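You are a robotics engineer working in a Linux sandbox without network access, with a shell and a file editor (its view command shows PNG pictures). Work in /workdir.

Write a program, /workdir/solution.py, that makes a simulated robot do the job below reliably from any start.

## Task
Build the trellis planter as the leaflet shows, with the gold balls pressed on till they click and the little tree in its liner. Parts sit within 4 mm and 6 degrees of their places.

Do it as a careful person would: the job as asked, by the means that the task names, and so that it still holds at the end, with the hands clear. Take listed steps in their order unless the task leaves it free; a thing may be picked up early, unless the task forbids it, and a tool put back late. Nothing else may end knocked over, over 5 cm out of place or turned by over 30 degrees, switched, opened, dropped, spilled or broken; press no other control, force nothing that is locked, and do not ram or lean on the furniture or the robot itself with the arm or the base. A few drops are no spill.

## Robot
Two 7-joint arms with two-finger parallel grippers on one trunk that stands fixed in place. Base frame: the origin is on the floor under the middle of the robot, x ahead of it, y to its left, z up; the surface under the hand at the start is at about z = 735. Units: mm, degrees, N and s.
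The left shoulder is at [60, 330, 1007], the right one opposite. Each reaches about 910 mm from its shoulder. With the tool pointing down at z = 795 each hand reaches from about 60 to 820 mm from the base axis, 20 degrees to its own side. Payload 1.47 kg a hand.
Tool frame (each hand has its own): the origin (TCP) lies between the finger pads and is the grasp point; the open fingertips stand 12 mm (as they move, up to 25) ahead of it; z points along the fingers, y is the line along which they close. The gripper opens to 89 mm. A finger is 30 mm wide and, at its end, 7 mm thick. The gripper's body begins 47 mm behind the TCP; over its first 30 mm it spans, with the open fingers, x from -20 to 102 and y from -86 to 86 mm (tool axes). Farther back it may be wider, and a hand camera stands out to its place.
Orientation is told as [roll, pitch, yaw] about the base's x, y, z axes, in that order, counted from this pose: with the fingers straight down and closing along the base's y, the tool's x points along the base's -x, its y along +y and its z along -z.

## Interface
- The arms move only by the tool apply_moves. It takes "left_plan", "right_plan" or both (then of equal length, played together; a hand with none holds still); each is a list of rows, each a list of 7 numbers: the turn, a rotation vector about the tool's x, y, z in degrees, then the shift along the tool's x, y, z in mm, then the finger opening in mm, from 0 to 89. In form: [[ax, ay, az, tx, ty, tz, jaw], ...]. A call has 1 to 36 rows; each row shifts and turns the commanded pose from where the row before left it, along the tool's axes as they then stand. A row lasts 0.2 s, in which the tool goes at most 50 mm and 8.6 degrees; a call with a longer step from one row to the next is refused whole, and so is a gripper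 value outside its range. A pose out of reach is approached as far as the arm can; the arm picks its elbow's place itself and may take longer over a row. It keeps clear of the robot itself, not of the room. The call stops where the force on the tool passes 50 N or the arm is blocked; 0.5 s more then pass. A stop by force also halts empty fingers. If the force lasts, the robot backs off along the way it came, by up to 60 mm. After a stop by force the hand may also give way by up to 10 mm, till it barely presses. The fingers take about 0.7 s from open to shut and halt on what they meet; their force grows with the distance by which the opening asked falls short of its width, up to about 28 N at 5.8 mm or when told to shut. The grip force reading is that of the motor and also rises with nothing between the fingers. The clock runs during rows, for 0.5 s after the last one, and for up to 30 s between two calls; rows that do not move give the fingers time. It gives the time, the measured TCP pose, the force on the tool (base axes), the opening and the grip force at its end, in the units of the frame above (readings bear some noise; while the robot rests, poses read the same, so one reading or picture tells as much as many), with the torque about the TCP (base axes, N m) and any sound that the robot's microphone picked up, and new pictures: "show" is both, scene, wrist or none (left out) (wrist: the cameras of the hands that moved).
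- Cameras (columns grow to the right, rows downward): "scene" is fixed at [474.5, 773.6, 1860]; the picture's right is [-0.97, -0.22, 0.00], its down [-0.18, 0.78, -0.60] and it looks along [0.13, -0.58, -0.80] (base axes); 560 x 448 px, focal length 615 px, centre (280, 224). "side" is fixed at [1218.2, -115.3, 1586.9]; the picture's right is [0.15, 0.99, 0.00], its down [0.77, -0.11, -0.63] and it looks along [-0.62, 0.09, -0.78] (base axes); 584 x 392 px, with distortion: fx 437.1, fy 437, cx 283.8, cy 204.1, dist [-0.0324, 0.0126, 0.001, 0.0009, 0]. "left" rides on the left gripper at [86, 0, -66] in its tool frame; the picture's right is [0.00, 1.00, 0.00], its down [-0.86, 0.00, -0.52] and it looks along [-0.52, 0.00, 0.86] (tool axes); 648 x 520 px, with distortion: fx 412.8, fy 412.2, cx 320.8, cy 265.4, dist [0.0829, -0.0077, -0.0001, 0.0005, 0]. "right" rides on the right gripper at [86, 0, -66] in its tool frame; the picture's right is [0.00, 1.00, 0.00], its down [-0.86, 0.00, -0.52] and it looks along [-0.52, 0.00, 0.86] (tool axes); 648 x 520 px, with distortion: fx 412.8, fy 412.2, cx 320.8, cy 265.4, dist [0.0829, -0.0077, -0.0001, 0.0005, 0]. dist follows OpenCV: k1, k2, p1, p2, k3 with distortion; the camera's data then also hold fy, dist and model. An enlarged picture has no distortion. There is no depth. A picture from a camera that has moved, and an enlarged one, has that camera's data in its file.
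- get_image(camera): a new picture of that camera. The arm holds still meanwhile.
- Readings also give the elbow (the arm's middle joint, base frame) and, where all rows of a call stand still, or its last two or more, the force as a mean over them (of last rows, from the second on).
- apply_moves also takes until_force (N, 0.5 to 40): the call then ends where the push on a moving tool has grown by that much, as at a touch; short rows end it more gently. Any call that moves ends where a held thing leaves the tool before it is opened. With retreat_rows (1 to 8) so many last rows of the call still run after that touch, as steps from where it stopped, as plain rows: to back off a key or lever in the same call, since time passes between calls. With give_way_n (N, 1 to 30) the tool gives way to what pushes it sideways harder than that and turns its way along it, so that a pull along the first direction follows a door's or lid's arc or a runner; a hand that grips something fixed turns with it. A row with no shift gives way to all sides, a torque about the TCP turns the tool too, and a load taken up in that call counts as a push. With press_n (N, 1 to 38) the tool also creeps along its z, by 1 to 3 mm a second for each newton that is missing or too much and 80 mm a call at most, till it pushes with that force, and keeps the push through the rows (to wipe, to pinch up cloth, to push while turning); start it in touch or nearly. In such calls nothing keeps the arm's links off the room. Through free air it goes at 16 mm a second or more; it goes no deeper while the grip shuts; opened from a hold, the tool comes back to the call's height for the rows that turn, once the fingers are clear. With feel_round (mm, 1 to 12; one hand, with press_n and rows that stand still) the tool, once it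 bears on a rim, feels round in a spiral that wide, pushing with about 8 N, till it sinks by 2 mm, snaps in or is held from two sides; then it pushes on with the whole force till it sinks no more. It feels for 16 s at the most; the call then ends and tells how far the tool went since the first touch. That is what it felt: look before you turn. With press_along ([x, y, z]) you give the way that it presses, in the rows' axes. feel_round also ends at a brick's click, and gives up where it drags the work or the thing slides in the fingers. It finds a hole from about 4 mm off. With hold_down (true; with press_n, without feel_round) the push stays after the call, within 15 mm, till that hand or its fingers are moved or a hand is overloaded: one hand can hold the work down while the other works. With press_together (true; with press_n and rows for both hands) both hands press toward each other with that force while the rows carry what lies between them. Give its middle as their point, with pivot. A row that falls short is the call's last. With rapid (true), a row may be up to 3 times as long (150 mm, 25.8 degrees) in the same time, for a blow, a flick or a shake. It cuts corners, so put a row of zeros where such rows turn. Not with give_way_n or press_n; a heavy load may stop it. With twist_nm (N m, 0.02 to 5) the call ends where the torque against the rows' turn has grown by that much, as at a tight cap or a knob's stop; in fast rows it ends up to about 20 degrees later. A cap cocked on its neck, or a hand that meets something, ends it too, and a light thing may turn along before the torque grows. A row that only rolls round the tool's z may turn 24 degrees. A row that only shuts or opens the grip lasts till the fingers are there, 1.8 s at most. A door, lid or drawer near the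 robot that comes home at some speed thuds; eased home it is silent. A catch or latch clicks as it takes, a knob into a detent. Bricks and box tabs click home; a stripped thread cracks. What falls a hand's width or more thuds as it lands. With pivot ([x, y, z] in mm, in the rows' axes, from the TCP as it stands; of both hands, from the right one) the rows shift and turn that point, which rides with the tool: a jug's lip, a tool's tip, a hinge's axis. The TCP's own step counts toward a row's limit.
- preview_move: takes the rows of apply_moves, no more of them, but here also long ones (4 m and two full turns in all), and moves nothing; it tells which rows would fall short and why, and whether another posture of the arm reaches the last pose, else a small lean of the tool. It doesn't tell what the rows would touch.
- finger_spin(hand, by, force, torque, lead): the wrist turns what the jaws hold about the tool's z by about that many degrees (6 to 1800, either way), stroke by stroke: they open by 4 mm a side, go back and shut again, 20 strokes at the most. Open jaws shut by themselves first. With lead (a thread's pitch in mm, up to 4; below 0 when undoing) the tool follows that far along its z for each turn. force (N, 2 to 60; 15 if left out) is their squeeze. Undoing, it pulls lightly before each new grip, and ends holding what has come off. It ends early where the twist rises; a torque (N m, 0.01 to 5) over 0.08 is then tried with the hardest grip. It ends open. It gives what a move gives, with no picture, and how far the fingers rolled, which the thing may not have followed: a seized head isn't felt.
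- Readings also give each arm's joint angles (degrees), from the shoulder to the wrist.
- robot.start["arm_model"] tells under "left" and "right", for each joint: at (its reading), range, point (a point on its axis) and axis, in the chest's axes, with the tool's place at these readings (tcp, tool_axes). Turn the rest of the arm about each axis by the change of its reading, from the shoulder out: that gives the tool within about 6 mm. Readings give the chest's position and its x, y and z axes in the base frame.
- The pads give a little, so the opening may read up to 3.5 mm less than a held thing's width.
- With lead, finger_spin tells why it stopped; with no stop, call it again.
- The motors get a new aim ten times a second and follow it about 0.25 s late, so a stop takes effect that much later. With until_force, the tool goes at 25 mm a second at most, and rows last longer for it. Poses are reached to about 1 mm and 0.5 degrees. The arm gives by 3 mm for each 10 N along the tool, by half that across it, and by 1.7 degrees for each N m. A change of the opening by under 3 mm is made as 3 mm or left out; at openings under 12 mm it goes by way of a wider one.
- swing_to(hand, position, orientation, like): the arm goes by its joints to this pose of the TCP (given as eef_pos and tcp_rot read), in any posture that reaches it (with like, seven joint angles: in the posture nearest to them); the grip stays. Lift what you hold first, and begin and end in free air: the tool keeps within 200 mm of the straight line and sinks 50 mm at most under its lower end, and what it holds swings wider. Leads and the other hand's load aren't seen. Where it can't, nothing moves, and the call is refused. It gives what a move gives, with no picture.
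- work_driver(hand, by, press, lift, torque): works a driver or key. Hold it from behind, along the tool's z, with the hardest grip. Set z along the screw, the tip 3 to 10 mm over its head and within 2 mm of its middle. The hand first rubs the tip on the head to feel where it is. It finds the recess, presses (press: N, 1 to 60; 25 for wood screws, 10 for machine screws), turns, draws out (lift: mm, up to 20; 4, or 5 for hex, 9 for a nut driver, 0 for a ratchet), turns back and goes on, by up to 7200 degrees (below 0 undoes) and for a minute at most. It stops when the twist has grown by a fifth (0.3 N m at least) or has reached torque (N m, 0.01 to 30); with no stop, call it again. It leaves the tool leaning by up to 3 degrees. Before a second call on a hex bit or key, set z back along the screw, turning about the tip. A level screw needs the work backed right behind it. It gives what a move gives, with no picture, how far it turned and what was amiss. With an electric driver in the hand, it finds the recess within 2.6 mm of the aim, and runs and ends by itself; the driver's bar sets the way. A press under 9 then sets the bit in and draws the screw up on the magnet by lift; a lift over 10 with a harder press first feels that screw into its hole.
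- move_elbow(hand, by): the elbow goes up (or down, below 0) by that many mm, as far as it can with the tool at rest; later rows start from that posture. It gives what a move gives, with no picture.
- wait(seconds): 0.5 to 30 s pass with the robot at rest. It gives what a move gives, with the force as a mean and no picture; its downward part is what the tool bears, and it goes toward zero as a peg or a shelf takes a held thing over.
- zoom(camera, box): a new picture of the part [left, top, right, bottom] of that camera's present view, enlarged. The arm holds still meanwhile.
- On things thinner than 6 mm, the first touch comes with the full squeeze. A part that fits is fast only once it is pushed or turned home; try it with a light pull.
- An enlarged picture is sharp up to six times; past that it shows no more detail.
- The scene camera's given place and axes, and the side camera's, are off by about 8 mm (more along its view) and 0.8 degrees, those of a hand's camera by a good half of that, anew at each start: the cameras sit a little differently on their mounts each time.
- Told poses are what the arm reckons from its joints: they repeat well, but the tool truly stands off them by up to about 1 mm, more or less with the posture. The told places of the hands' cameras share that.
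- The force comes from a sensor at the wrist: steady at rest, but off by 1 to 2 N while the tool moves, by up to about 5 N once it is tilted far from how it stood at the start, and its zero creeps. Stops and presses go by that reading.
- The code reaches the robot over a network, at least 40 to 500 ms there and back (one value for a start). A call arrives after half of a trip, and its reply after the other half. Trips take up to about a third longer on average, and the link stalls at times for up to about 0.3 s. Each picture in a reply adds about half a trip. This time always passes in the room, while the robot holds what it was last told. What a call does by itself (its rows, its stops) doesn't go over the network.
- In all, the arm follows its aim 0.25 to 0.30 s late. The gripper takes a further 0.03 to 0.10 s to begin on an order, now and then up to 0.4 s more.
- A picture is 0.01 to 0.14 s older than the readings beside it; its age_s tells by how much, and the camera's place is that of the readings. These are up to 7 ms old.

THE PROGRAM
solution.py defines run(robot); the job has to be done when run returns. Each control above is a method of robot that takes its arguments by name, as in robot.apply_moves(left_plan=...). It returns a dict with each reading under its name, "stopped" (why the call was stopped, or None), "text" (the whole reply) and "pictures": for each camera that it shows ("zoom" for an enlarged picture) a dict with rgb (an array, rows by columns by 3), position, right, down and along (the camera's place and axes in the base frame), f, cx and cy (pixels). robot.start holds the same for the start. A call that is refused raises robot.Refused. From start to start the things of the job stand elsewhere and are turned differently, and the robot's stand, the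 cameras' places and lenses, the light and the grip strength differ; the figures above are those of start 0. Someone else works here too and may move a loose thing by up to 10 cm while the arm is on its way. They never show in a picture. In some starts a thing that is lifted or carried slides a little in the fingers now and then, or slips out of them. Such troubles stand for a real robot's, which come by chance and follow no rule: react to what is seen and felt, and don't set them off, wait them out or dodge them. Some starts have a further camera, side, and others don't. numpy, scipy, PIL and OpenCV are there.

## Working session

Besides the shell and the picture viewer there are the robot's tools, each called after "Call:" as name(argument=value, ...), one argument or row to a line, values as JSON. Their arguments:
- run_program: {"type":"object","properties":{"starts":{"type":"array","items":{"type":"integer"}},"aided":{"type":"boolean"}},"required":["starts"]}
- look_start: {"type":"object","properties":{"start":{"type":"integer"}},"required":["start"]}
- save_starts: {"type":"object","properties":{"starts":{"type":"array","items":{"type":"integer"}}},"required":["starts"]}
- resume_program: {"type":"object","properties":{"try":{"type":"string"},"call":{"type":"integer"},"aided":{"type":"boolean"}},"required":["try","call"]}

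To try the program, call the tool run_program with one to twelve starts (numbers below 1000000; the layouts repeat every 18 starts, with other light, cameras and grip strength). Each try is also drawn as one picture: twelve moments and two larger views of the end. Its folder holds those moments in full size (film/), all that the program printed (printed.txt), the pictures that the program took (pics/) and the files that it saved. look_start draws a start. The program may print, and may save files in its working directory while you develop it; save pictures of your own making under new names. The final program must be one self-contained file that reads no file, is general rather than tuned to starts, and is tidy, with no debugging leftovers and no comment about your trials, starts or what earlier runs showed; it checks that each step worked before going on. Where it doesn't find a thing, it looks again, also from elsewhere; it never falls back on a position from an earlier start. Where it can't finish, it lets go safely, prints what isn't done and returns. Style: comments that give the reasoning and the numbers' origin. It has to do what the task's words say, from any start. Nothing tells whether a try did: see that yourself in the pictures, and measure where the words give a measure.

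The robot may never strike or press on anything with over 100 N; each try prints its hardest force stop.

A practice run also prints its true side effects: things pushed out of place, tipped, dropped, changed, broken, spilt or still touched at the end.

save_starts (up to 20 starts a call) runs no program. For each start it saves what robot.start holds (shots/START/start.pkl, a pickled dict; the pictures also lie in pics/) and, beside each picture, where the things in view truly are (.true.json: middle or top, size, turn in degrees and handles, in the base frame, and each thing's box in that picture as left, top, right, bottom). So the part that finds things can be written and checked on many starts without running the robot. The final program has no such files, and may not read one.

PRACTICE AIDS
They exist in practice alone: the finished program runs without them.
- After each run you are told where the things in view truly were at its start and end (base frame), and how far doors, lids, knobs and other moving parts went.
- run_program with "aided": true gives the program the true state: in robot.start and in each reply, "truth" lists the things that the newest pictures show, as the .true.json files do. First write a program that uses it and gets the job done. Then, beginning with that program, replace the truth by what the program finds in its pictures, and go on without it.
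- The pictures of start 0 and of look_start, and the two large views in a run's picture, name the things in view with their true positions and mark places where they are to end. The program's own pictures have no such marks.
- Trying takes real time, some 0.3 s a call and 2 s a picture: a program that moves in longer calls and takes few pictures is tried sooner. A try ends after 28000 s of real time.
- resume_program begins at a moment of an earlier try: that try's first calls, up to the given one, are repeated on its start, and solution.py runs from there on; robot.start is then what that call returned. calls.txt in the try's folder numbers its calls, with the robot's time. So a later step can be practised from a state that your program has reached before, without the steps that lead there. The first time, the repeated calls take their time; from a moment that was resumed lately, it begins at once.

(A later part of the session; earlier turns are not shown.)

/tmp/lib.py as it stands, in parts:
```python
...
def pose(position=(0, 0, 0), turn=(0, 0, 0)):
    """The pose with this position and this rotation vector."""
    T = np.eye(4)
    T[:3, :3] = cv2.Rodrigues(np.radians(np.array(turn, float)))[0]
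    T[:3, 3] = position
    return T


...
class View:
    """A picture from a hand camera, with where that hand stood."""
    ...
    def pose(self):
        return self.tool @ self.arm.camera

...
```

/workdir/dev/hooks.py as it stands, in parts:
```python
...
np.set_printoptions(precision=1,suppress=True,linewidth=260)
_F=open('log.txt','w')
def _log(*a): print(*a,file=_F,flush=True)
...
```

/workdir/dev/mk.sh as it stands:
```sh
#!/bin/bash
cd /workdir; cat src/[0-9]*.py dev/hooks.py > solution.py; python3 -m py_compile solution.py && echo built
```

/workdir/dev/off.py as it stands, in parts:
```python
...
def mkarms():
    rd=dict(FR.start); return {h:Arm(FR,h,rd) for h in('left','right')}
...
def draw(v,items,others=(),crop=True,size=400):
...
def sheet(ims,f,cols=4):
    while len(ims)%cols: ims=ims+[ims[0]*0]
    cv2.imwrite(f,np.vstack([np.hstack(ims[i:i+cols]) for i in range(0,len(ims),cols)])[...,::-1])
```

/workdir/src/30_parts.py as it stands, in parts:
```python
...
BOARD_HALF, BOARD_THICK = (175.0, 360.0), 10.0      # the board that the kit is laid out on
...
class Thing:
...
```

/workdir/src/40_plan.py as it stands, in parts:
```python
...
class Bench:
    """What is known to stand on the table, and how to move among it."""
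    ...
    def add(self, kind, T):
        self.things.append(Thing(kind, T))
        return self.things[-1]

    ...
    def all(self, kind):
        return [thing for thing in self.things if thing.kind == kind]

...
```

```bash
cd /workdir && python3 - <<'E'
s=open('dev/hooks.py').read()
s=s.replace("            s.n+=1\n","            s.n+=1\n            if s.n>1300 or _tm.time()-_T0>4200: raise SystemError('dev cap')\n")
s=s.replace("_F=open('log.txt','w')","_F=open('log.txt','w'); _T0=_tm.time()")
open('dev/hooks.py','w').write(s)
E
cat >> dev/off.py <<'E'
def load(f):
    """new format: returns dict with views, bench, arms"""
    d=pickle.load(open(f,'rb')); arms=mkarms()
    for n,(c,b) in d['arms'].items(): arms[n].camera=c; arms[n].bias=b
    vs=[]
    for p in d['views']:
        a=arms[p['hand']]; a.readings.update(p['rd']); pic=dict(p['pic']); pic['rgb']=cv2.imdecode(pic['rgb'],1)
        v=View(pic,a); v.told=p['told']; v.rgb=pic['rgb']; v.truth=p['truth']; v.name=f.split('_start')[-1].replace('/',' ')[:-4]+p['hand'][0]+'.pkl'; vs.append(v)
    for p in d['views'][:1]: arms[p['hand']].readings.update(p['rd'])
    b=Bench()
    for k,T,s in d['things']: b.add(k,T).seat=s
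    b.base=b.all('base')[0]; bd=b.all('board')[0]; b.table=bd.pose[2,3]-10; b.front=bd.pose[0,3]-BOARD_HALF[0]-35
    d.update(views=vs,bench=b,arms=arms)
    if 'others' in d: d['others']=[Thing(k,T) for k,T in d['others']]
    return d
E
cat > dev/show.py <<'E'
from off import *
ims=[]
for f in sys.argv[2:]:
    d=load(f)
    for v in d['views']: ims.append(draw(v,[(d['kind'],d['guess'],(255,0,0)),(d['kind'],d['pose'],(0,255,255))],d['others'],size=380))
sheet(ims,sys.argv[1])
E
cd dev; for n in 4 5 6; do echo == $n; grep -E 'ball|TROUBLE' ../runs/008_start$n/log.txt | head -60 | tr -s ' ' | cut -c1-150; done; ls ../runs/008_start6 | grep ball | tr '\n' ' '
```

```text
== 4
FIND ball True q 0.94 n 164 s 0.28 [530. 466.4 742.5] tilt 79
FIND ball True q 0.89 n 297 s 0.71 [596.2 113.8 744.8] tilt 0
FIND ball True q 0.89 n 442 s 0.75 [670.1 132.5 745.3] tilt 0
FIND ball True q 0.77 n 294 s 0.47 [521. 140.3 745.6] tilt 0
FIND ball False q 0.51 n 114 s 0.18 [531.8 445.9 726.1] tilt 0
PLAN ball left [521. 140.3 745.6] tilt 0 -> [557. -68.3 875.3] grip 0 cost 2.5 
 PRE ball q 0.89 n 65 [ 0. -0.7 0. -0. 0. 0. ] vs [ 0. -0.4 1.1] tilt 0.3/0
 GAUGE ball q 0.56 n 135 [-2.1 -0. 1.7 -0. 1.4 -0. ] vs [ 0.7 1.4 -1.8] tilt 1.7/1
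 INSPECT ball q 0.76 n 140 [-0.1 0.3 2.6 -1.5 0.3 -0. ] vs [-0.2 -0.1 0.3] tilt 1.5/0
PLAN ball left [670.1 132.5 745.3] tilt 0 -> [557.3 47.7 875.3] grip 0 cost 2.6 
 PRE ball q 0.91 n 66 [-0.1 0.1 0. -0.1 -0. -0. ] vs [ 0. -0.5 0.8] tilt 0.3/0
 GAUGE ball q 0.55 n 134 [-0.5 -0.2 -1.9 0.6 3.1 -0. ] vs [ 0.5 -0.7 1.6] tilt 3.3/0
 GAUGE ball q 0.67 n 132 [-0.7 0.3 0.8 1.1 -0. -0.1] vs [ 0.1 -1.3 0.2] tilt 1.1/3
 INSPECT ball q 0.90 n 143 [-0.4 -0.3 2.4 0.3 -0.8 -0. ] vs [-0. -0.5 0.2] tilt 0.8/0
PLAN ball left [596.2 113.8 744.8] tilt 0 -> [673.3 47.4 875.3] grip -10 cost 4.1 
 PRE ball q 0.92 n 73 [-0.2 -1.1 0.1 0. -0.1 -0.3] vs [ 0.1 -1.4 0.4] tilt 0.3/0
 GAUGE ball q 0.72 n 133 [-0. -0.7 -0.5 -0.7 2. 0.1] vs [-0.1 -1.4 0.4] tilt 1.9/1
 INSPECT ball q 0.79 n 145 [ 0.5 -0.4 2.4 0.5 -0.6 0. ] vs [ 0.9 -1. 0.2] tilt 0.8/0
PLAN ball left [530. 466.4 742.5] tilt 79 -> [673. -68.6 875.3] grip -60 cost 10.0 
 PRE ball q 0.85 n 68 [-0.3 -1.1 0. -0. -0. -1.6] vs [ 0.4 -0.8 -0.4] tilt 79.1/79
 GAUGE ball q 0.49 n 141 [ 2. -0.3 -3.1 -0.3 -5.5 0.4] vs [-1.5 -1.3 -0.5] tilt 5.7/1
 GAUGE ball q 0.47 n 147 [-2.6 -0.1 0.2 0.6 21. -1.4] vs [1.2 0.3 2.1] tilt 21.0/1
TROUBLE 392 the ball is not to be seen in the hand
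FIND ball True q 0.93 n 168 s 0.29 [530.5 465.9 743.3] tilt 79
FIND ball False q 0.55 n 114 s 0.19 [532.4 445.6 726.5] tilt 0
PLAN ball left [530.5 465.9 743.3] tilt 79 -> [673. -68.6 875.3] grip -60 cost 9.9 
 PRE ball q 0.76 n 68 [-0.3 -0.9 -0. -0. -0. -1. ] vs [ 0.9 -1.1 0.4] tilt 79.0/79
 GAUGE ball q 0.53 n 142 [ 2.1 0. -2.1 0. -5. -0.1] vs [-1.6 -1.7 -0.6] tilt 5.2/1
 GAUGE ball q 0.62 n 141 [-0.3 0.2 0.4 0.2 -0.3 -0.2] vs [-0.7 -1.1 0.3] tilt 0.2/6
 INSPECT ball q 0.69 n 141 [ 0.7 0.7 2.1 -0.2 -0. 0. ] vs [ 0.6 0.1 -0.1] tilt 0.2/0
TROUBLE 512 the liner is not where it was put
TROUBLE 629 the liner is not where it was put
== 5
FIND ball True q 0.91 n 345 s 0.51 [654.4 287.3 744.4] tilt 1
FIND ball True q 0.86 n 492 s 0.63 [639.4 241.2 744.7] tilt 1
FIND ball True q 0.84 n 377 s 0.40 [525.2 205.1 744.6] tilt 1
FIND ball True q 0.80 n 337 s 0.65 [577.4 368.1 744.6] tilt 0
PLAN ball left [577.4 368.1 744.6] tilt 0 -> [556.8 148. 875.2] grip 0 cost 2.7 
 PRE ball q 0.88 n 65 [-0.4 0.3 0. -0. 0. 0. ] vs [-1. 0.4 0.1] tilt 0.1/0
 GAUGE ball q 0.60 n 137 [ 0.2 0.3 0.7 -0.3 3.4 0. ] vs [ 0.5 -1.1 -0.2] tilt 3.5/1
 GAUGE ball q 0.82 n 138 [-0.5 0.2 0.6 0.8 -0.1 -0. ] vs [-0.2 1.4 -0.5] tilt 0.9/3
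 INSPECT ball q 0.86 n 140 [ 0.3 0.2 1.8 -0.6 0.7 0. ] vs [ 0. 1.2 -0.6] tilt 0.9/0
PLAN ball left [654.4 287.3 744.4] tilt 1 -> [672.8 148.2 875.2] grip 0 cost 2.7 
 PRE ball q 0.89 n 66 [-0.3 0.6 0.1 -0.1 -0.1 0.1] vs [-0.7 0.8 -0. ] tilt 0.6/0
 GAUGE ball q 0.79 n 136 [-1.2 0.3 -0.8 1.1 3. -0. ] vs [ 0.1 1.7 -0.7] tilt 3.1/1
 GAUGE ball q 0.53 n 136 [ 1.2 0.1 -1.2 0.3 -0.9 -0. ] vs [-0.2 0.1 1.2] tilt 1.1/3
 INSPECT ball q 0.83 n 138 [-0. 0.4 2.3 -0.4 0.5 0. ] vs [-0.2 0.6 -0.1] tilt 0.7/0
PLAN ball left [639.4 241.2 744.7] tilt 1 -> [557. 32. 875.2] grip 0 cost 2.7 
 PRE ball q 0.89 n 65 [-0.4 -0.2 0. 0. -0.1 -0.4] vs [-0.7 0. 0.2] tilt 0.7/0
 GAUGE ball q 0.47 n 137 [-0.8 0.3 -0.7 -0.4 3.8 0. ] vs [-1. 0.3 0.5] tilt 4.3/1
 GAUGE ball q 0.46 n 136 [-3.1 0.3 0.3 -0.2 9.3 0. ] vs [-2.6 1.2 -0.5] tilt 9.8/1
TROUBLE 361 the ball is not to be seen in the hand
FIND ball True q 0.90 n 384 s 0.46 [639.7 240.5 744.6] tilt 0
FIND ball True q 0.77 n 305 s 0.30 [525.2 205.1 744.4] tilt 0
PLAN ball left [639.7 240.5 744.6] tilt 0 -> [557. 32. 875.2] grip 0 cost 2.7 
 PRE ball q 0.86 n 65 [-1. -0.2 0. 0.1 -0.1 -0.3] vs [-1.1 0.3 0.1] tilt 0.4/0
 GAUGE ball q 0.53 n 137 [-3.2 0.4 -0.3 0.5 9.2 -0. ] vs [-2. 1.4 -0.8] tilt 9.4/1
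 GAUGE ball q 0.73 n 139 [ 1.1 0.3 0.2 0.9 -4.3 -0.1] vs [ 0.1 1.5 -0.9] tilt 4.3/9
 GAUGE ball q 0.57 n 138 [ 1.3 -0.3 -1.5 -1.3 -1.5 0.1] vs [0.1 0. 0.9] tilt 2.1/5
 INSPECT ball q 0.79 n 143 [ 0.5 0.7 1.9 -0.8 1.2 0. ] vs [-0.6 0.6 -0.5] tilt 1.4/0
PLAN ball left [525.2 205.1 744.4] tilt 0 -> [673. 32.2 875.2] grip 10 cost 3.6 
 PRE ball q 0.72 n 58 [-0. 0.7 -0. -0. -0. 0. ] vs [-0.8 0.7 -0.1] tilt 0.1/0
 GAUGE ball q 0.68 n 129 [ 0.5 -0. -1.4 -0.6 0.7 -0.1] vs [-0.1 -0.2 0. ] tilt 1.2/0
 INSPECT ball q 0.82 n 130 [-0. -0.4 2.6 0.8 -0.2 0. ] vs [ 0. -0.2 0.2] tilt 0.8/0
TROUBLE 640 the fingers read 0.0 mm, which is no liner
== 6
FIND ball True q 0.84 n 528 s 0.67 [600.4 -0.1 745.7] tilt 0
FIND ball True q 0.82 n 440 s 0.64 [681.5 50. 745.9] tilt 0
FIND ball True q 0.80 n 533 s 0.65 [770.5 7.9 746.1] tilt 1
FIND ball True q 0.68 n 457 s 0.28 [633.9 341.6 741.7] tilt 78
PLAN ball left [681.5 50. 745.9] tilt 0 -> [556.4 -53. 876.2] grip 0 cost 2.6 
 PRE ball q 0.89 n 63 [ 0.7 0.9 -0.1 -0. 0. 0.1] vs [ 0.1 -0.2 1.3] tilt 0.4/0
 GAUGE ball q 0.65 n 133 [ 0.1 0.4 -0.4 1.9 0.6 -0. ] vs [-0. -0.2 0.9] tilt 1.8/1
 INSPECT ball q 0.90 n 134 [ 0.2 0. 2.3 -0.3 -0.1 0. ] vs [-0.4 -1. 1. ] tilt 0.3/0
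PLAN ball right [600.4 -0.1 745.7] tilt 0 -> [ 672.3 -169.1 876.2] grip -20 cost 4.8 
 PRE ball q 0.78 n 77 [ 0.3 -1. 0. 0. -0. -0. ] vs [-0.3 -2.1 1.3] tilt 0.2/0
 GAUGE ball q 0.61 n 132 [ 0.3 -0.7 -0.9 -0.8 3. 0.3] vs [ 0.3 -0.4 1.1] tilt 3.3/1
 GAUGE ball q 0.65 n 130 [-0.3 -0.1 0. 0.2 1.4 -0.1] vs [-0.7 -0.8 1.9] tilt 1.2/4
 INSPECT ball q 0.76 n 148 [ 0.4 -0.1 2.3 0.1 0.4 0. ] vs [-0.3 -1.2 1. ] tilt 0.4/0
PLAN ball left [770.5 7.9 746.1] tilt 1 -> [672.4 -53.1 876.2] grip 20 cost 5.3 
 PRE ball q 0.58 n 48 [ 0.3 0.8 -0.1 0. 0. 0. ] vs [-0.4 -0.6 1.6] tilt 0.8/0
TROUBLE 382 the part slipped out of the fingers
FIND ball True q 0.79 n 397 s 0.33 [580.2 15.5 753.2] tilt 80
FIND ball True q 0.74 n 457 s 0.30 [633.1 341.4 742.3] tilt 78
PLAN ball left [633.1 341.4 742.3] tilt 78 -> [ 556.3 -169. 876.2] grip -60 cost 10.3 
 PRE ball q 0.65 n 69 [ 0.8 0.5 -0. -0. -0. -1.2] vs [ 0.9 -1. -0.4] tilt 78.4/79
 GAUGE ball q 0.41 n 140 [ 1.9 0.2 -1.8 0.8 -1.8 -1.3] vs [-0.7 0.3 0.1] tilt 2.4/1
 GAUGE ball q 0.42 n 132 [ 1.8 0.1 -1.8 0.8 -4.3 -1.3] vs [-0.5 0.2 0.2] tilt 4.7/1
TROUBLE 438 the ball is not to be seen in the hand
FIND ball True q 0.83 n 112 s 0.16 [580.4 15.3 753.1] tilt 79
FIND ball True q 0.75 n 450 s 0.39 [613.9 461.5 741.3] tilt 78
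PLAN ball left [613.9 461.5 741.3] tilt 78 -> [ 556.3 -169. 876.2] grip -60 cost 10.5 
 PRE ball q 0.71 n 70 [ 0.2 0.3 -0. -0. -0. -0.1] vs [ 1.3 -0.2 -1.4] tilt 78.5/79
 GAUGE ball q 0.27 n 139 [-4.3 -0.6 4.6 -1.3 -1.1 2.2] vs [6.8 0.4 2.5] tilt 2.8/13
 GAUGE ball q 0.39 n 147 [ 5.7 0.3 -9.3 0.1 41. -0.6] vs [-13.2 1. 1.8] tilt 40.8/13
TROUBLE 497 the ball is not to be seen in the hand
FIND ball True q 0.78 n 293 s 0.34 [609.2 461.9 741.4] tilt 79
FIND ball True q 0.76 n 324 s 0.27 [580.2 16.2 753.4] tilt 79
PLAN ball left [609.2 461.9 741.4] tilt 79 -> [ 556.3 -169. 876.2] grip -60 cost 10.5 
 PRE ball q 0.79 n 70 [-0.2 -0.3 -0. -0. -0. -1.9] vs [ 1.1 -0.4 -1.4] tilt 78.6/79
 GAUGE ball q 0.40 n 140 [ 0.7 0.3 -1. 0.5 -2.8 -0.9] vs [-0.8 0.6 0.9] tilt 3.0/1
 GAUGE ball q 0.39 n 134 [ 0.9 0.3 -1.2 0.5 -3.5 -0.7] vs [-1. 0.6 0.8] tilt 3.7/1
TROUBLE 555 the ball is not to be seen in the hand
0314_pre_ball.pkl 0323_gauge_ball.pkl 0333_inspect_ball.pkl 0343_pre_ball.pkl 0352_gauge_ball.pkl 0357_gauge_ball.pkl 0367_inspect_ball.pkl 0377_pre_ball.pkl 0427_pre_ball.pkl 0438_gauge_ball.pkl 0486_pre_ball.pkl 0497_gauge_ball.pkl 0545_pre_ball.pkl 0555_gauge_ball.pkl 
```

```bash
cd /workdir/dev && R=../runs; python3 show.py /tmp/a.png $R/008_start5/0361_gauge_ball.pkl $R/008_start4/0392_gauge_ball.pkl $R/008_start6/0438_gauge_ball.pkl $R/008_start6/0497_gauge_ball.pkl $R/008_start6/0323_gauge_ball.pkl $R/008_start3/0499_gauge_tree.pkl; sed -n '/^377 /,/^386 /p' $R/008_start6/log.txt | cut -c1-220; grep -A12 '^375 ' $R/008_start6/log.txt | cut -c1-220
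```

```text
375 ap l 753 36  [744.5 20.0 845.9] [-1.0 19.9 149.5] F [-0.6 0.0 0.5] w 37.5 0.0 q [-8 69 64 65 -67 59 20]  
  PRE ball q 0.58 n 48 [ 0.3  0.8 -0.1  0.   0.   0. ] vs [-0.4 -0.6  1.6] tilt 0.8/0
378 ap l 755 3  [750.7 17.9 824.7] [-0.5 20.1 150.2] F [-1.0 -0.1 0.7] w 37.5 0.0 q [-7 72 62 62 -68 57 20]  
379 ap l 758 12 until=6 [766.5 9.6 780.4] [-1.2 19.9 149.6] F [-0.9 0.3 0.3] w 37.5 0.0 q [-1 78 59 53 -68 56 17]  
380 ap l 760 1  [766.4 9.5 780.2] [-1.2 19.8 149.6] F [-0.8 0.2 0.1] w 23.5 28.4 q [-1 78 59 53 -68 56 17]  
381 ap l 762 7  [766.4 10.6 809.6] [-0.7 19.9 149.8] F [-0.7 -0.2 0.3] w 23.5 28.3 q [-2 76 63 53 -69 59 17]  
382 ap l 764 14  [668.6 -50.7 936.0] [-0.3 19.8 149.7] F [-0.7 0.3 0.0] w 0.0 22.7 q [-7 58 69 73 -63 65 30] stopped in row 11 (left hand): the held thing left the tool; the commanded pose is now the measured one thud
TROUBLE 382 the part slipped out of the fingers
383 ap l 765 1  [668.6 -50.5 936.4] [-0.2 19.8 149.6] F [-1.0 0.1 0.2] w 12.9 0.1 q [-7 58 69 73 -63 65 30]  
384 ap l 767 6  [656.8 -43.7 973.5] [-0.2 19.8 149.6] F [-0.8 -0.2 0.3] w 12.9 0.0 q [-9 54 71 74 -60 67 29]  
385 ap l 774 31  [383.1 201.3 1092.4] [-0.1 -34.9 -53.2] F [-0.8 -0.6 0.2] w 12.9 0.0 q [-120 62 146 147 -22 56 166]  
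386 ap l 776 1  [383.1 201.3 1092.4] [-0.1 -34.9 -53.2] F [-0.9 -0.5 0.4] w 88.8 0.0 q [-120 62 146 146 -22 56 166]  
387 ap l 780 20  [498.5 449.6 1071.4] [-0.3 52.4 180.0] F [-0.9 0.3 0.3] w 88.8 0.0 q [-122 82 122 146 -87 55 36]  
```

View /tmp/a.png

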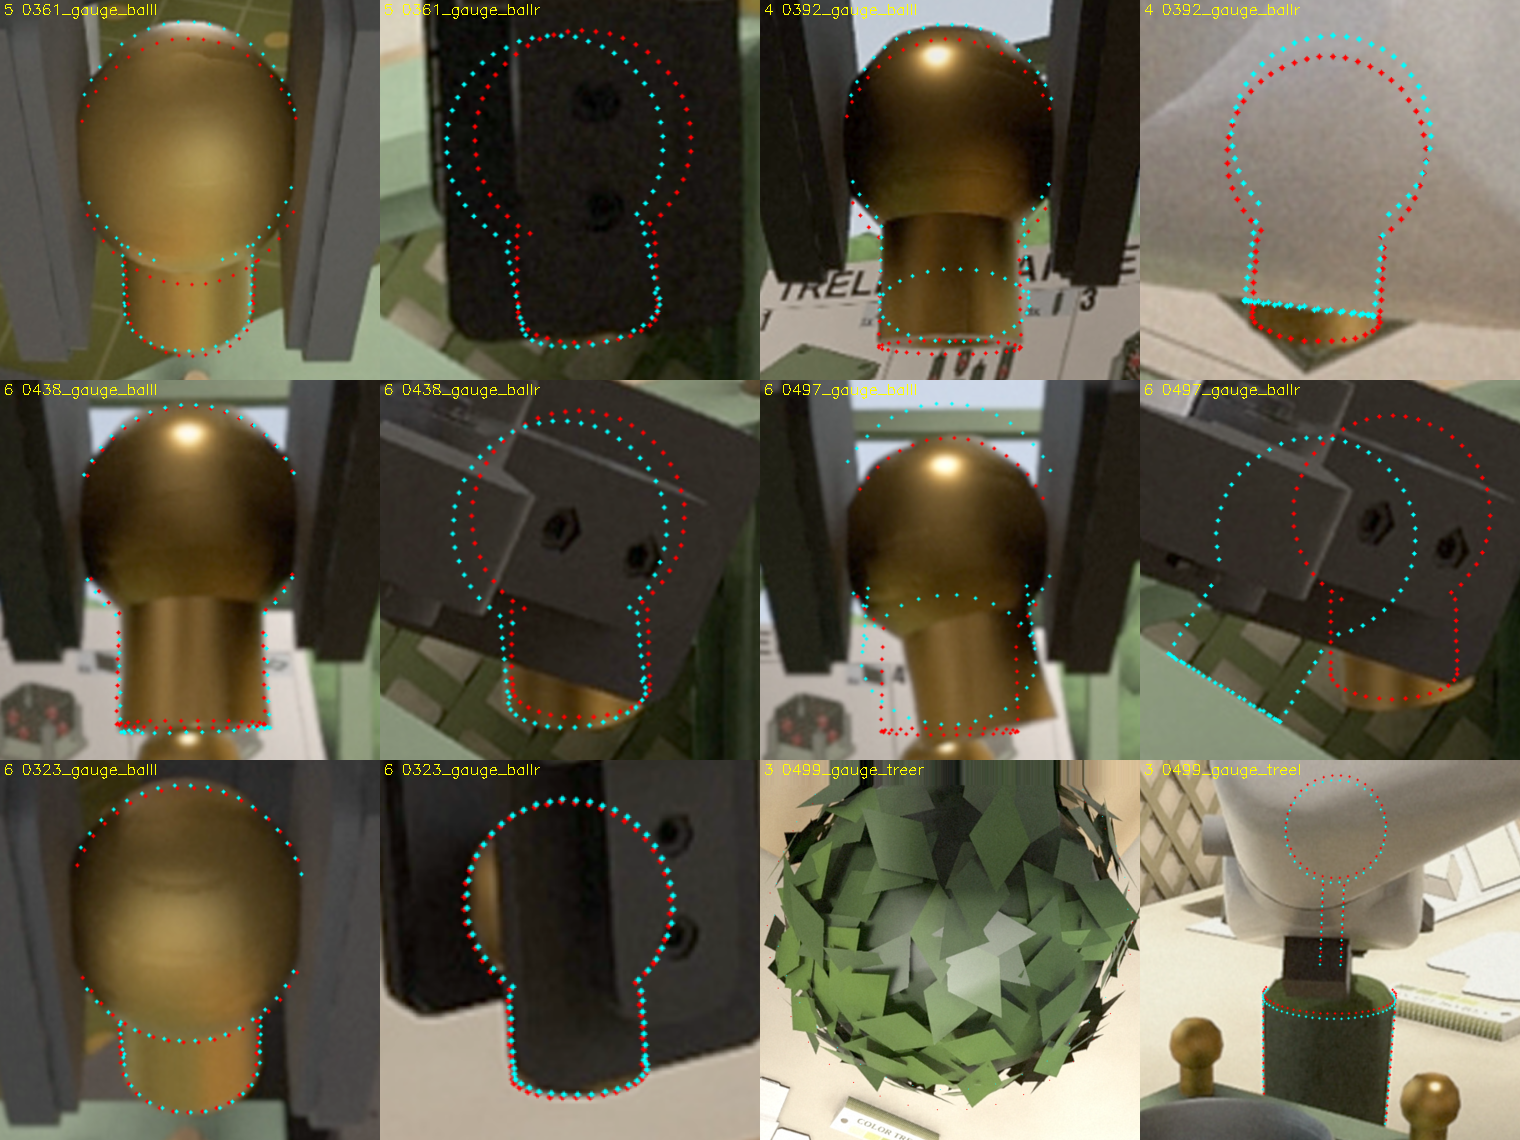

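```bash
cd /workdir/runs; for n in 2 4 5 7; do echo == $n; grep -c 'PLAN liner' 008_start$n/log.txt; grep TROUBLE 008_start$n/log.txt | head; grep 'GAUGE liner' 008_start$n/log.txt | tr -d '[]' | awk '{if ($7*$7+$9*$9>9 || $11*$11>9) print}' | head -8 | tr -s ' '; done; echo; grep -B14 -A2 'TROUBLE 640' 008_start5/log.txt | sed 's/ q \[[^]]*\]//' | cut -c1-200;  grep -B22 'TROUBLE 512' 008_start4/log.txt | sed 's/ q \[[^]]*\]//' | cut -c1-200
```

```text
== 2
234
TROUBLE 469 the liner is not where it was put
TROUBLE 1055 the liner is not to be seen in the hand
TROUBLE 3806 the liner is not where it was put
TROUBLE 6315 the liner is not where it was put
 GAUGE liner q 0.54 n 200 -2.8 0.6 2.3 0.7 1.7 0.9 vs 2. -1.8 -2.8 tilt 2.0/2
== 4
491
TROUBLE 392 the ball is not to be seen in the hand
TROUBLE 512 the liner is not where it was put
TROUBLE 629 the liner is not where it was put
 GAUGE liner q 0.66 n 189 -2.6 -1.3 -1.8 -0.2 1.6 1.2 vs 0.4 -1.9 -1.4 tilt 1.4/1
 GAUGE liner q 0.55 n 196 -2.7 0.6 1.9 0.5 -0.2 0.8 vs 2.5 -2.3 -2.1 tilt 0.5/2
 GAUGE liner q 0.58 n 194 -3.3 0.4 0.1 1.2 -0.2 1. vs 0.9 -2.5 -1.8 tilt 1.2/2
 GAUGE liner q 0.51 n 196 -2.9 0.8 1.8 0.7 2.5 0.9 vs 1.8 -2.5 -1.8 tilt 2.8/2
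== 5
419
TROUBLE 361 the ball is not to be seen in the hand
TROUBLE 640 the fingers read 0.0 mm, which is no liner
== 7
265
TROUBLE 2753 the liner is not to be seen in the hand
TROUBLE 2889 the liner is not to be seen in the hand
TROUBLE 6038 the liner is no longer where it was
TROUBLE 7097 the liner is not to be seen in the hand

  ENTERED True 13.8
627 ap r 1196 4 until=5 [709.3 -218.9 879.1] [-0.7 0.2 90.0] F [-1.1 -0.4 -1.6] w 6.1 27.6  
628 ap r 1198 11 until=4 [708.8 -219.6 872.2] [-0.8 0.2 89.9] F [-1.2 -0.6 0.0] w 6.1 26.9 stopped in row 8 (right hand): TOUCH 
  LOWERED True 0.5
629 ap r 1199 1  [708.7 -219.2 872.2] [-0.8 0.2 89.9] F [-1.0 -0.4 0.0] w 12.2 0.2  
630 ap r 1202 9  [708.5 -218.8 942.2] [-0.8 0.2 89.9] F [-1.1 -0.6 0.0] w 12.2 0.0  
  watch q 0.94 n 65 [ 0.1 -0.6 -0.1]
  INSPECT liner q 0.70 n 211 [-0.6 -1.  -1.2 -1.3 -0.3  0. ] vs [-0.6 -0.  -2.1] tilt 1.4/0
PLAN liner right [ 749.7 -221.4  743. ] tilt 1 -> [ 750.  -219.   744.2] grip 0 cost 3.6 
635 ap r 1211 8  [707.4 -205.5 940.2] [-0.6 1.3 75.2] F [-1.0 -0.4 -0.2] w 16.6 0.1  
  PRE liner q 0.78 n 106 [ 0.5  1.2  0.  -0.   0.3 -1.3] vs [-0.6  0.2 -2.2] tilt 1.4/0
638 ap r 1214 3  [708.3 -204.9 917.8] [-0.2 1.3 73.5] F [-0.9 -0.4 -0.1] w 16.6 0.0  
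639 ap r 1217 12 until=6 [708.1 -206.6 869.7] [-0.2 1.3 73.5] F [-1.0 -0.5 -0.1] w 16.6 0.1  
640 ap r 1218 1  [708.0 -206.7 869.8] [-0.5 1.0 73.5] F [-0.9 -0.6 -0.1] w 0.0 22.7  
TROUBLE 640 the fingers read 0.0 mm, which is no liner
641 ap r 1219 1  [708.0 -206.7 869.8] [-0.5 1.0 73.5] F [-0.9 -0.5 -0.2] w 12.8 0.0  
642 ap r 1221 6  [708.5 -206.1 909.4] [-0.5 1.0 73.5] F [-0.9 -0.3 -0.3] w 12.8 0.2  
487 ap r 908 1  [709.2 -206.3 868.7] [0.7 28.5 -88.7] F [-0.7 0.3 0.1] w 12.0 0.1  
488 ap r 911 9  [709.5 -205.9 939.0] [0.7 28.5 -88.7] F [0.0 0.5 0.3] w 12.0 0.1  
  watch q 0.91 n 66 [0.4 0.1 0.1]
  INSPECT liner q 0.82 n 174 [-0.5 -0.2 -1.   0.1 -0.5 -0. ] vs [ 0.1 -0.5 -1.8] tilt 0.5/0
PLAN liner right [ 749.7 -201.4  743.2] tilt 1 -> [ 749.6 -201.3  744.3] grip 0 cost 3.6 
493 ap r 918 12  [711.9 -180.7 940.5] [0.5 0.5 -119.9] F [-0.3 0.1 0.4] w 16.8 0.0  
  PRE liner q 0.76 n 104 [-0.6 -1.   0.   0.3  0.2 -0.7] vs [-0.9 -1.7 -1.9] tilt 0.5/0
496 ap r 921 3  [711.4 -181.7 918.3] [0.0 0.0 -120.6] F [-0.3 0.3 0.3] w 16.8 0.2  
497 ap r 924 12 until=6 [711.7 -181.3 870.6] [0.2 0.4 -121.0] F [-0.5 0.2 0.3] w 16.8 0.0  
498 ap r 925 1  [711.9 -181.5 870.9] [0.4 0.3 -121.1] F [0.0 -0.1 0.6] w 5.6 27.0  
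499 ap r 926 7  [712.3 -182.1 899.8] [-0.3 0.6 -120.6] F [-0.2 0.2 -1.5] w 5.6 27.1  
500 ap r 929 11  [708.0 -201.6 886.9] [0.0 0.0 -89.9] F [-0.3 0.6 -1.2] w 5.6 27.2  
  watch q 0.91 n 66 [0.4 0.  0.1]
  GAUGE liner q 0.53 n 197 [-2.5  0.3  0.4  0.8  0.9  0.8] vs [ 2.2 -2.6 -1.7] tilt 1.2/1
  ENTERED True 14.0
505 ap r 933 4 until=5 [707.5 -198.5 879.1] [0.8 -0.7 -89.4] F [-0.5 0.5 -1.3] w 5.6 26.9  
506 ap r 935 11 until=4 [707.3 -198.9 871.7] [0.9 -0.7 -89.4] F [-0.7 0.3 0.5] w 5.6 27.1 stopped in row 8 (right hand): TOUCH 
  LOWERED True -0.5
507 ap r 936 1  [707.3 -198.9 871.8] [1.1 -1.1 -89.1] F [-0.6 0.4 0.3] w 12.0 0.0  
508 ap r 939 9  [707.7 -199.3 942.0] [1.0 -1.1 -89.2] F [-0.1 0.9 0.1] w 12.0 0.0  
  watch q 0.91 n 66 [0.4 0.2 0.1]
  INSPECT liner q 0.65 n 202 [-2.9  1.5 -0.6  0.4  0.4  0. ] vs [-0.3 -0.8 -1.3] tilt 0.6/0
TROUBLE 512 the liner is not where it was put
```

```bash
cd /workdir/runs; sed -n '/PLAN liner/,/TROUBLE 499/p' 008_start3/log.txt | sed 's/ q \[[^]]*\]//' | cut -c1-170; cd ../dev; R=../runs; python3 show.py /tmp/a.png $R/008_start3/0468_gauge_liner.pkl $R/008_start3/0484_inspect_liner.pkl $R/008_start3/0227_inspect_panel.pkl $R/008_start4/0512_inspect_liner.pkl; grep -B16 'TROUBLE 227' $R/008_start3/log.txt | sed 's/ q \[[^]]*\]//' | cut -c1-170
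```

```text
PLAN liner left [ 671.8 -185.1  747.1] tilt 1 -> [614.5 -10.  766.2] grip 30 cost 7.2 
455 ap r 894 33  [377.0 -323.5 1090.4] [0.5 -35.0 52.7] F [0.2 0.2 0.4] w 0.0 23.1  
456 ap r 896 1  [377.0 -323.5 1090.4] [0.5 -35.0 52.7] F [-0.1 0.2 0.4] w 88.8 0.2  
457 ap l 903 29  [626.3 -142.6 933.8] [0.3 30.7 -179.7] F [1.4 0.2 -1.5] w 17.3 0.1  
  PRE liner q 0.52 n 64 [-0.3  2.2 -0.1  0.  -0.  -0.7] vs [-1.5  2.3  2. ] tilt 0.6/0
460 ap l 905 3  [636.9 -140.3 913.3] [0.1 30.4 179.6] F [1.2 0.3 -1.5] w 17.3 0.1  
461 ap l 908 12 until=6 [660.6 -140.6 872.0] [0.1 30.4 179.6] F [1.4 -0.3 -1.8] w 17.6 0.4  
462 ap l 910 1  [660.5 -141.0 872.4] [-0.3 30.5 179.4] F [1.1 -0.6 -1.5] w 7.2 27.8  
463 ap l 912 8  [660.9 -139.5 902.6] [0.1 30.7 179.6] F [1.4 0.2 -3.7] w 7.2 28.5  
464 ap l 917 20  [637.9 26.5 1015.3] [0.1 30.4 135.2] F [1.1 0.5 -3.1] w 7.2 27.8  
  watch q 0.90 n 67 [ 0.1 -0.9  0.1]
  GAUGE liner q 0.56 n 225 [-4.1 -1.5  0.8 -0.9  0.6  0.8] vs [-1.8  0.5 -0.6] tilt 1.1/0
469 ap l 924 22  [582.2 16.0 1017.7] [-0.7 29.4 -135.3] F [1.4 0.3 -3.4] w 7.2 28.3  
  watch q 0.88 n 68 [ 0.7 -1.1 -0. ]
  GAUGE liner q 0.60 n 219 [ 1.2 -1.7 -0.   0.1 -0.9 -0.2] vs [-1.6 -0.5 -0.4] tilt 0.9/1
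474 ap l 928 4 until=4 [582.7 14.1 1011.2] [-0.5 30.1 -135.2] F [1.4 0.5 -3.3] w 7.2 27.6  
475 ap l 930 4 until=4 [582.6 13.5 1005.6] [-0.5 30.6 -135.7] F [1.4 0.3 -3.4] w 7.2 28.1  
476 ap l 933 10 until=4 [582.8 13.0 996.8] [-0.6 30.6 -135.3] F [1.5 0.4 -3.2] w 7.2 27.7  
  ENTERED True 102.8
477 ap l 938 22 until=5 [581.6 14.4 901.3] [-0.5 30.1 -135.2] F [1.4 0.5 -3.1] w 7.2 28.2  
478 ap l 940 11 until=4 [582.1 13.3 895.0] [-0.4 30.2 -135.2] F [1.3 0.2 -1.9] w 7.2 27.7 stopped in row 8 (left hand): TOUCH 
  LOWERED True 1.0
479 ap l 941 1  [581.9 13.4 894.9] [-0.4 30.2 -135.7] F [1.4 0.4 -1.5] w 12.5 0.1  
480 ap l 943 9  [558.3 -11.7 955.9] [-0.4 30.2 -135.7] F [1.4 0.5 -1.8] w 12.5 0.1  
  watch q 0.94 n 66 [ 0.6 -0.8  0.1]
  INSPECT liner q 0.80 n 137 [-0.  -2.1  0.7 -1.   0.5  0. ] vs [-1.5 -1.1 -0.1] tilt 1.1/0
PLAN tree right [ 708.1 -386.1  773.9] tilt 90 -> [ 749.6 -289.3  744.2] grip 60 cost 5.8 
485 ap l 952 23  [373.2 301.7 1089.5] [0.3 -34.8 -53.2] F [1.5 0.2 -1.7] w 12.5 0.0  
486 ap l 953 3  [376.1 302.8 1090.7] [-0.2 -35.1 -52.9] F [1.4 0.4 -1.7] w 12.5 0.1  
487 ap l 955 1  [376.1 302.8 1090.7] [-0.2 -35.1 -52.9] F [1.5 0.4 -1.7] w 88.8 0.1  
488 ap r 961 27  [692.5 -553.0 844.8] [-17.1 -28.3 99.1] F [0.1 0.6 0.3] w 35.5 0.1  
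  PRE tree q 0.66 n 119 [-1.5 -0.1 -0.  -0.5 -0.  -0.3] vs [-0.9 -1.3 -0.4] tilt 89.0/89
491 ap r 964 3  [694.7 -542.1 825.4] [-17.0 -28.4 99.1] F [0.5 0.3 0.1] w 35.5 0.1  
492 ap r 967 12 until=6 [707.2 -518.7 785.3] [-17.2 -27.7 98.7] F [0.5 0.3 0.5] w 35.5 0.0  
493 ap r 968 1  [706.9 -518.7 784.8] [-17.2 -27.8 98.7] F [0.2 0.1 0.5] w 12.8 27.4  
494 ap r 973 23  [705.0 -374.9 934.7] [0.7 60.1 106.1] F [0.7 -0.3 -0.5] w 12.8 28.0  
495 ap r 976 11  [744.3 -279.7 891.3] [-0.5 60.1 119.4] F [0.7 0.0 -0.6] w 12.8 28.6  
  watch q 0.89 n 70 [-1.3 -0.1 -0.2]
  GAUGE tree q 0.47 n 147 [-2.4 -0.2 -0.1  0.1  1.3  0.1] vs [-0.7  0.6  0.5] tilt 1.4/0
  GAUGE tree q 0.46 n 149 [-2.4 -0.3  0.7  0.   0.7  0.1] vs [-0.4  0.2  0. ] tilt 0.9/0
TROUBLE 499 the tree is not to be seen in the hand
210 ap l 382 1  [624.3 269.8 834.6] [-0.8 -0.3 89.9] F [-1.7 1.2 0.0] w 4.8 26.2  
211 ap l 384 7  [624.7 270.3 863.7] [-1.3 -0.1 89.9] F [0.4 0.4 -0.7] w 4.8 26.3  
212 ap l 389 21  [554.3 -9.9 971.4] [0.0 0.1 90.0] F [0.2 0.8 -0.4] w 4.8 26.0  
  watch q 0.97 n 67 [ 0.1  0.2 -0.1]
  GAUGE panel q 0.72 n 285 [-0.9  0.2  0.3  0.2  0.7 -0.2] vs [-0.1  0.4 -0.9] tilt 0.8/1
217 ap l 394 4 until=4 [556.1 -6.4 968.5] [0.0 3.1 90.0] F [0.4 0.5 -0.5] w 4.8 26.2  
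218 ap l 395 4 until=4 [555.7 -7.1 963.2] [0.2 3.6 90.0] F [0.4 0.6 -0.6] w 4.8 25.9  
219 ap l 401 26 until=4 [556.6 -11.1 941.3] [0.2 -0.8 89.8] F [0.5 0.8 -0.6] w 4.8 26.1  
  ENTERED True 84.8
220 ap l 405 18 until=5 [556.4 -11.1 862.8] [0.2 -0.8 89.8] F [0.4 0.8 -0.5] w 4.8 26.4  
221 ap l 408 11 until=4 [556.9 -11.1 856.6] [0.2 -0.6 89.8] F [0.2 0.7 0.4] w 4.8 26.4 stopped in row 9 (left hand): TOUCH 
  LOWERED True 0.1
222 ap l 409 1  [557.0 -11.1 856.6] [0.2 -0.6 89.8] F [0.5 0.9 -0.4] w 14.1 0.0  
223 ap l 411 9  [556.8 -11.8 926.6] [0.2 -0.6 89.8] F [0.4 0.7 -0.5] w 14.1 0.1  
  watch q 0.90 n 67 [-0.   0.2 -0. ]
  INSPECT panel q 0.86 n 236 [ 0.9  4.6 -0.1 -0.3 -0.3 -0.3] vs [ 0.4  5.4 -0.8] tilt 0.4/0
TROUBLE 227 the panel is not where it was put
```

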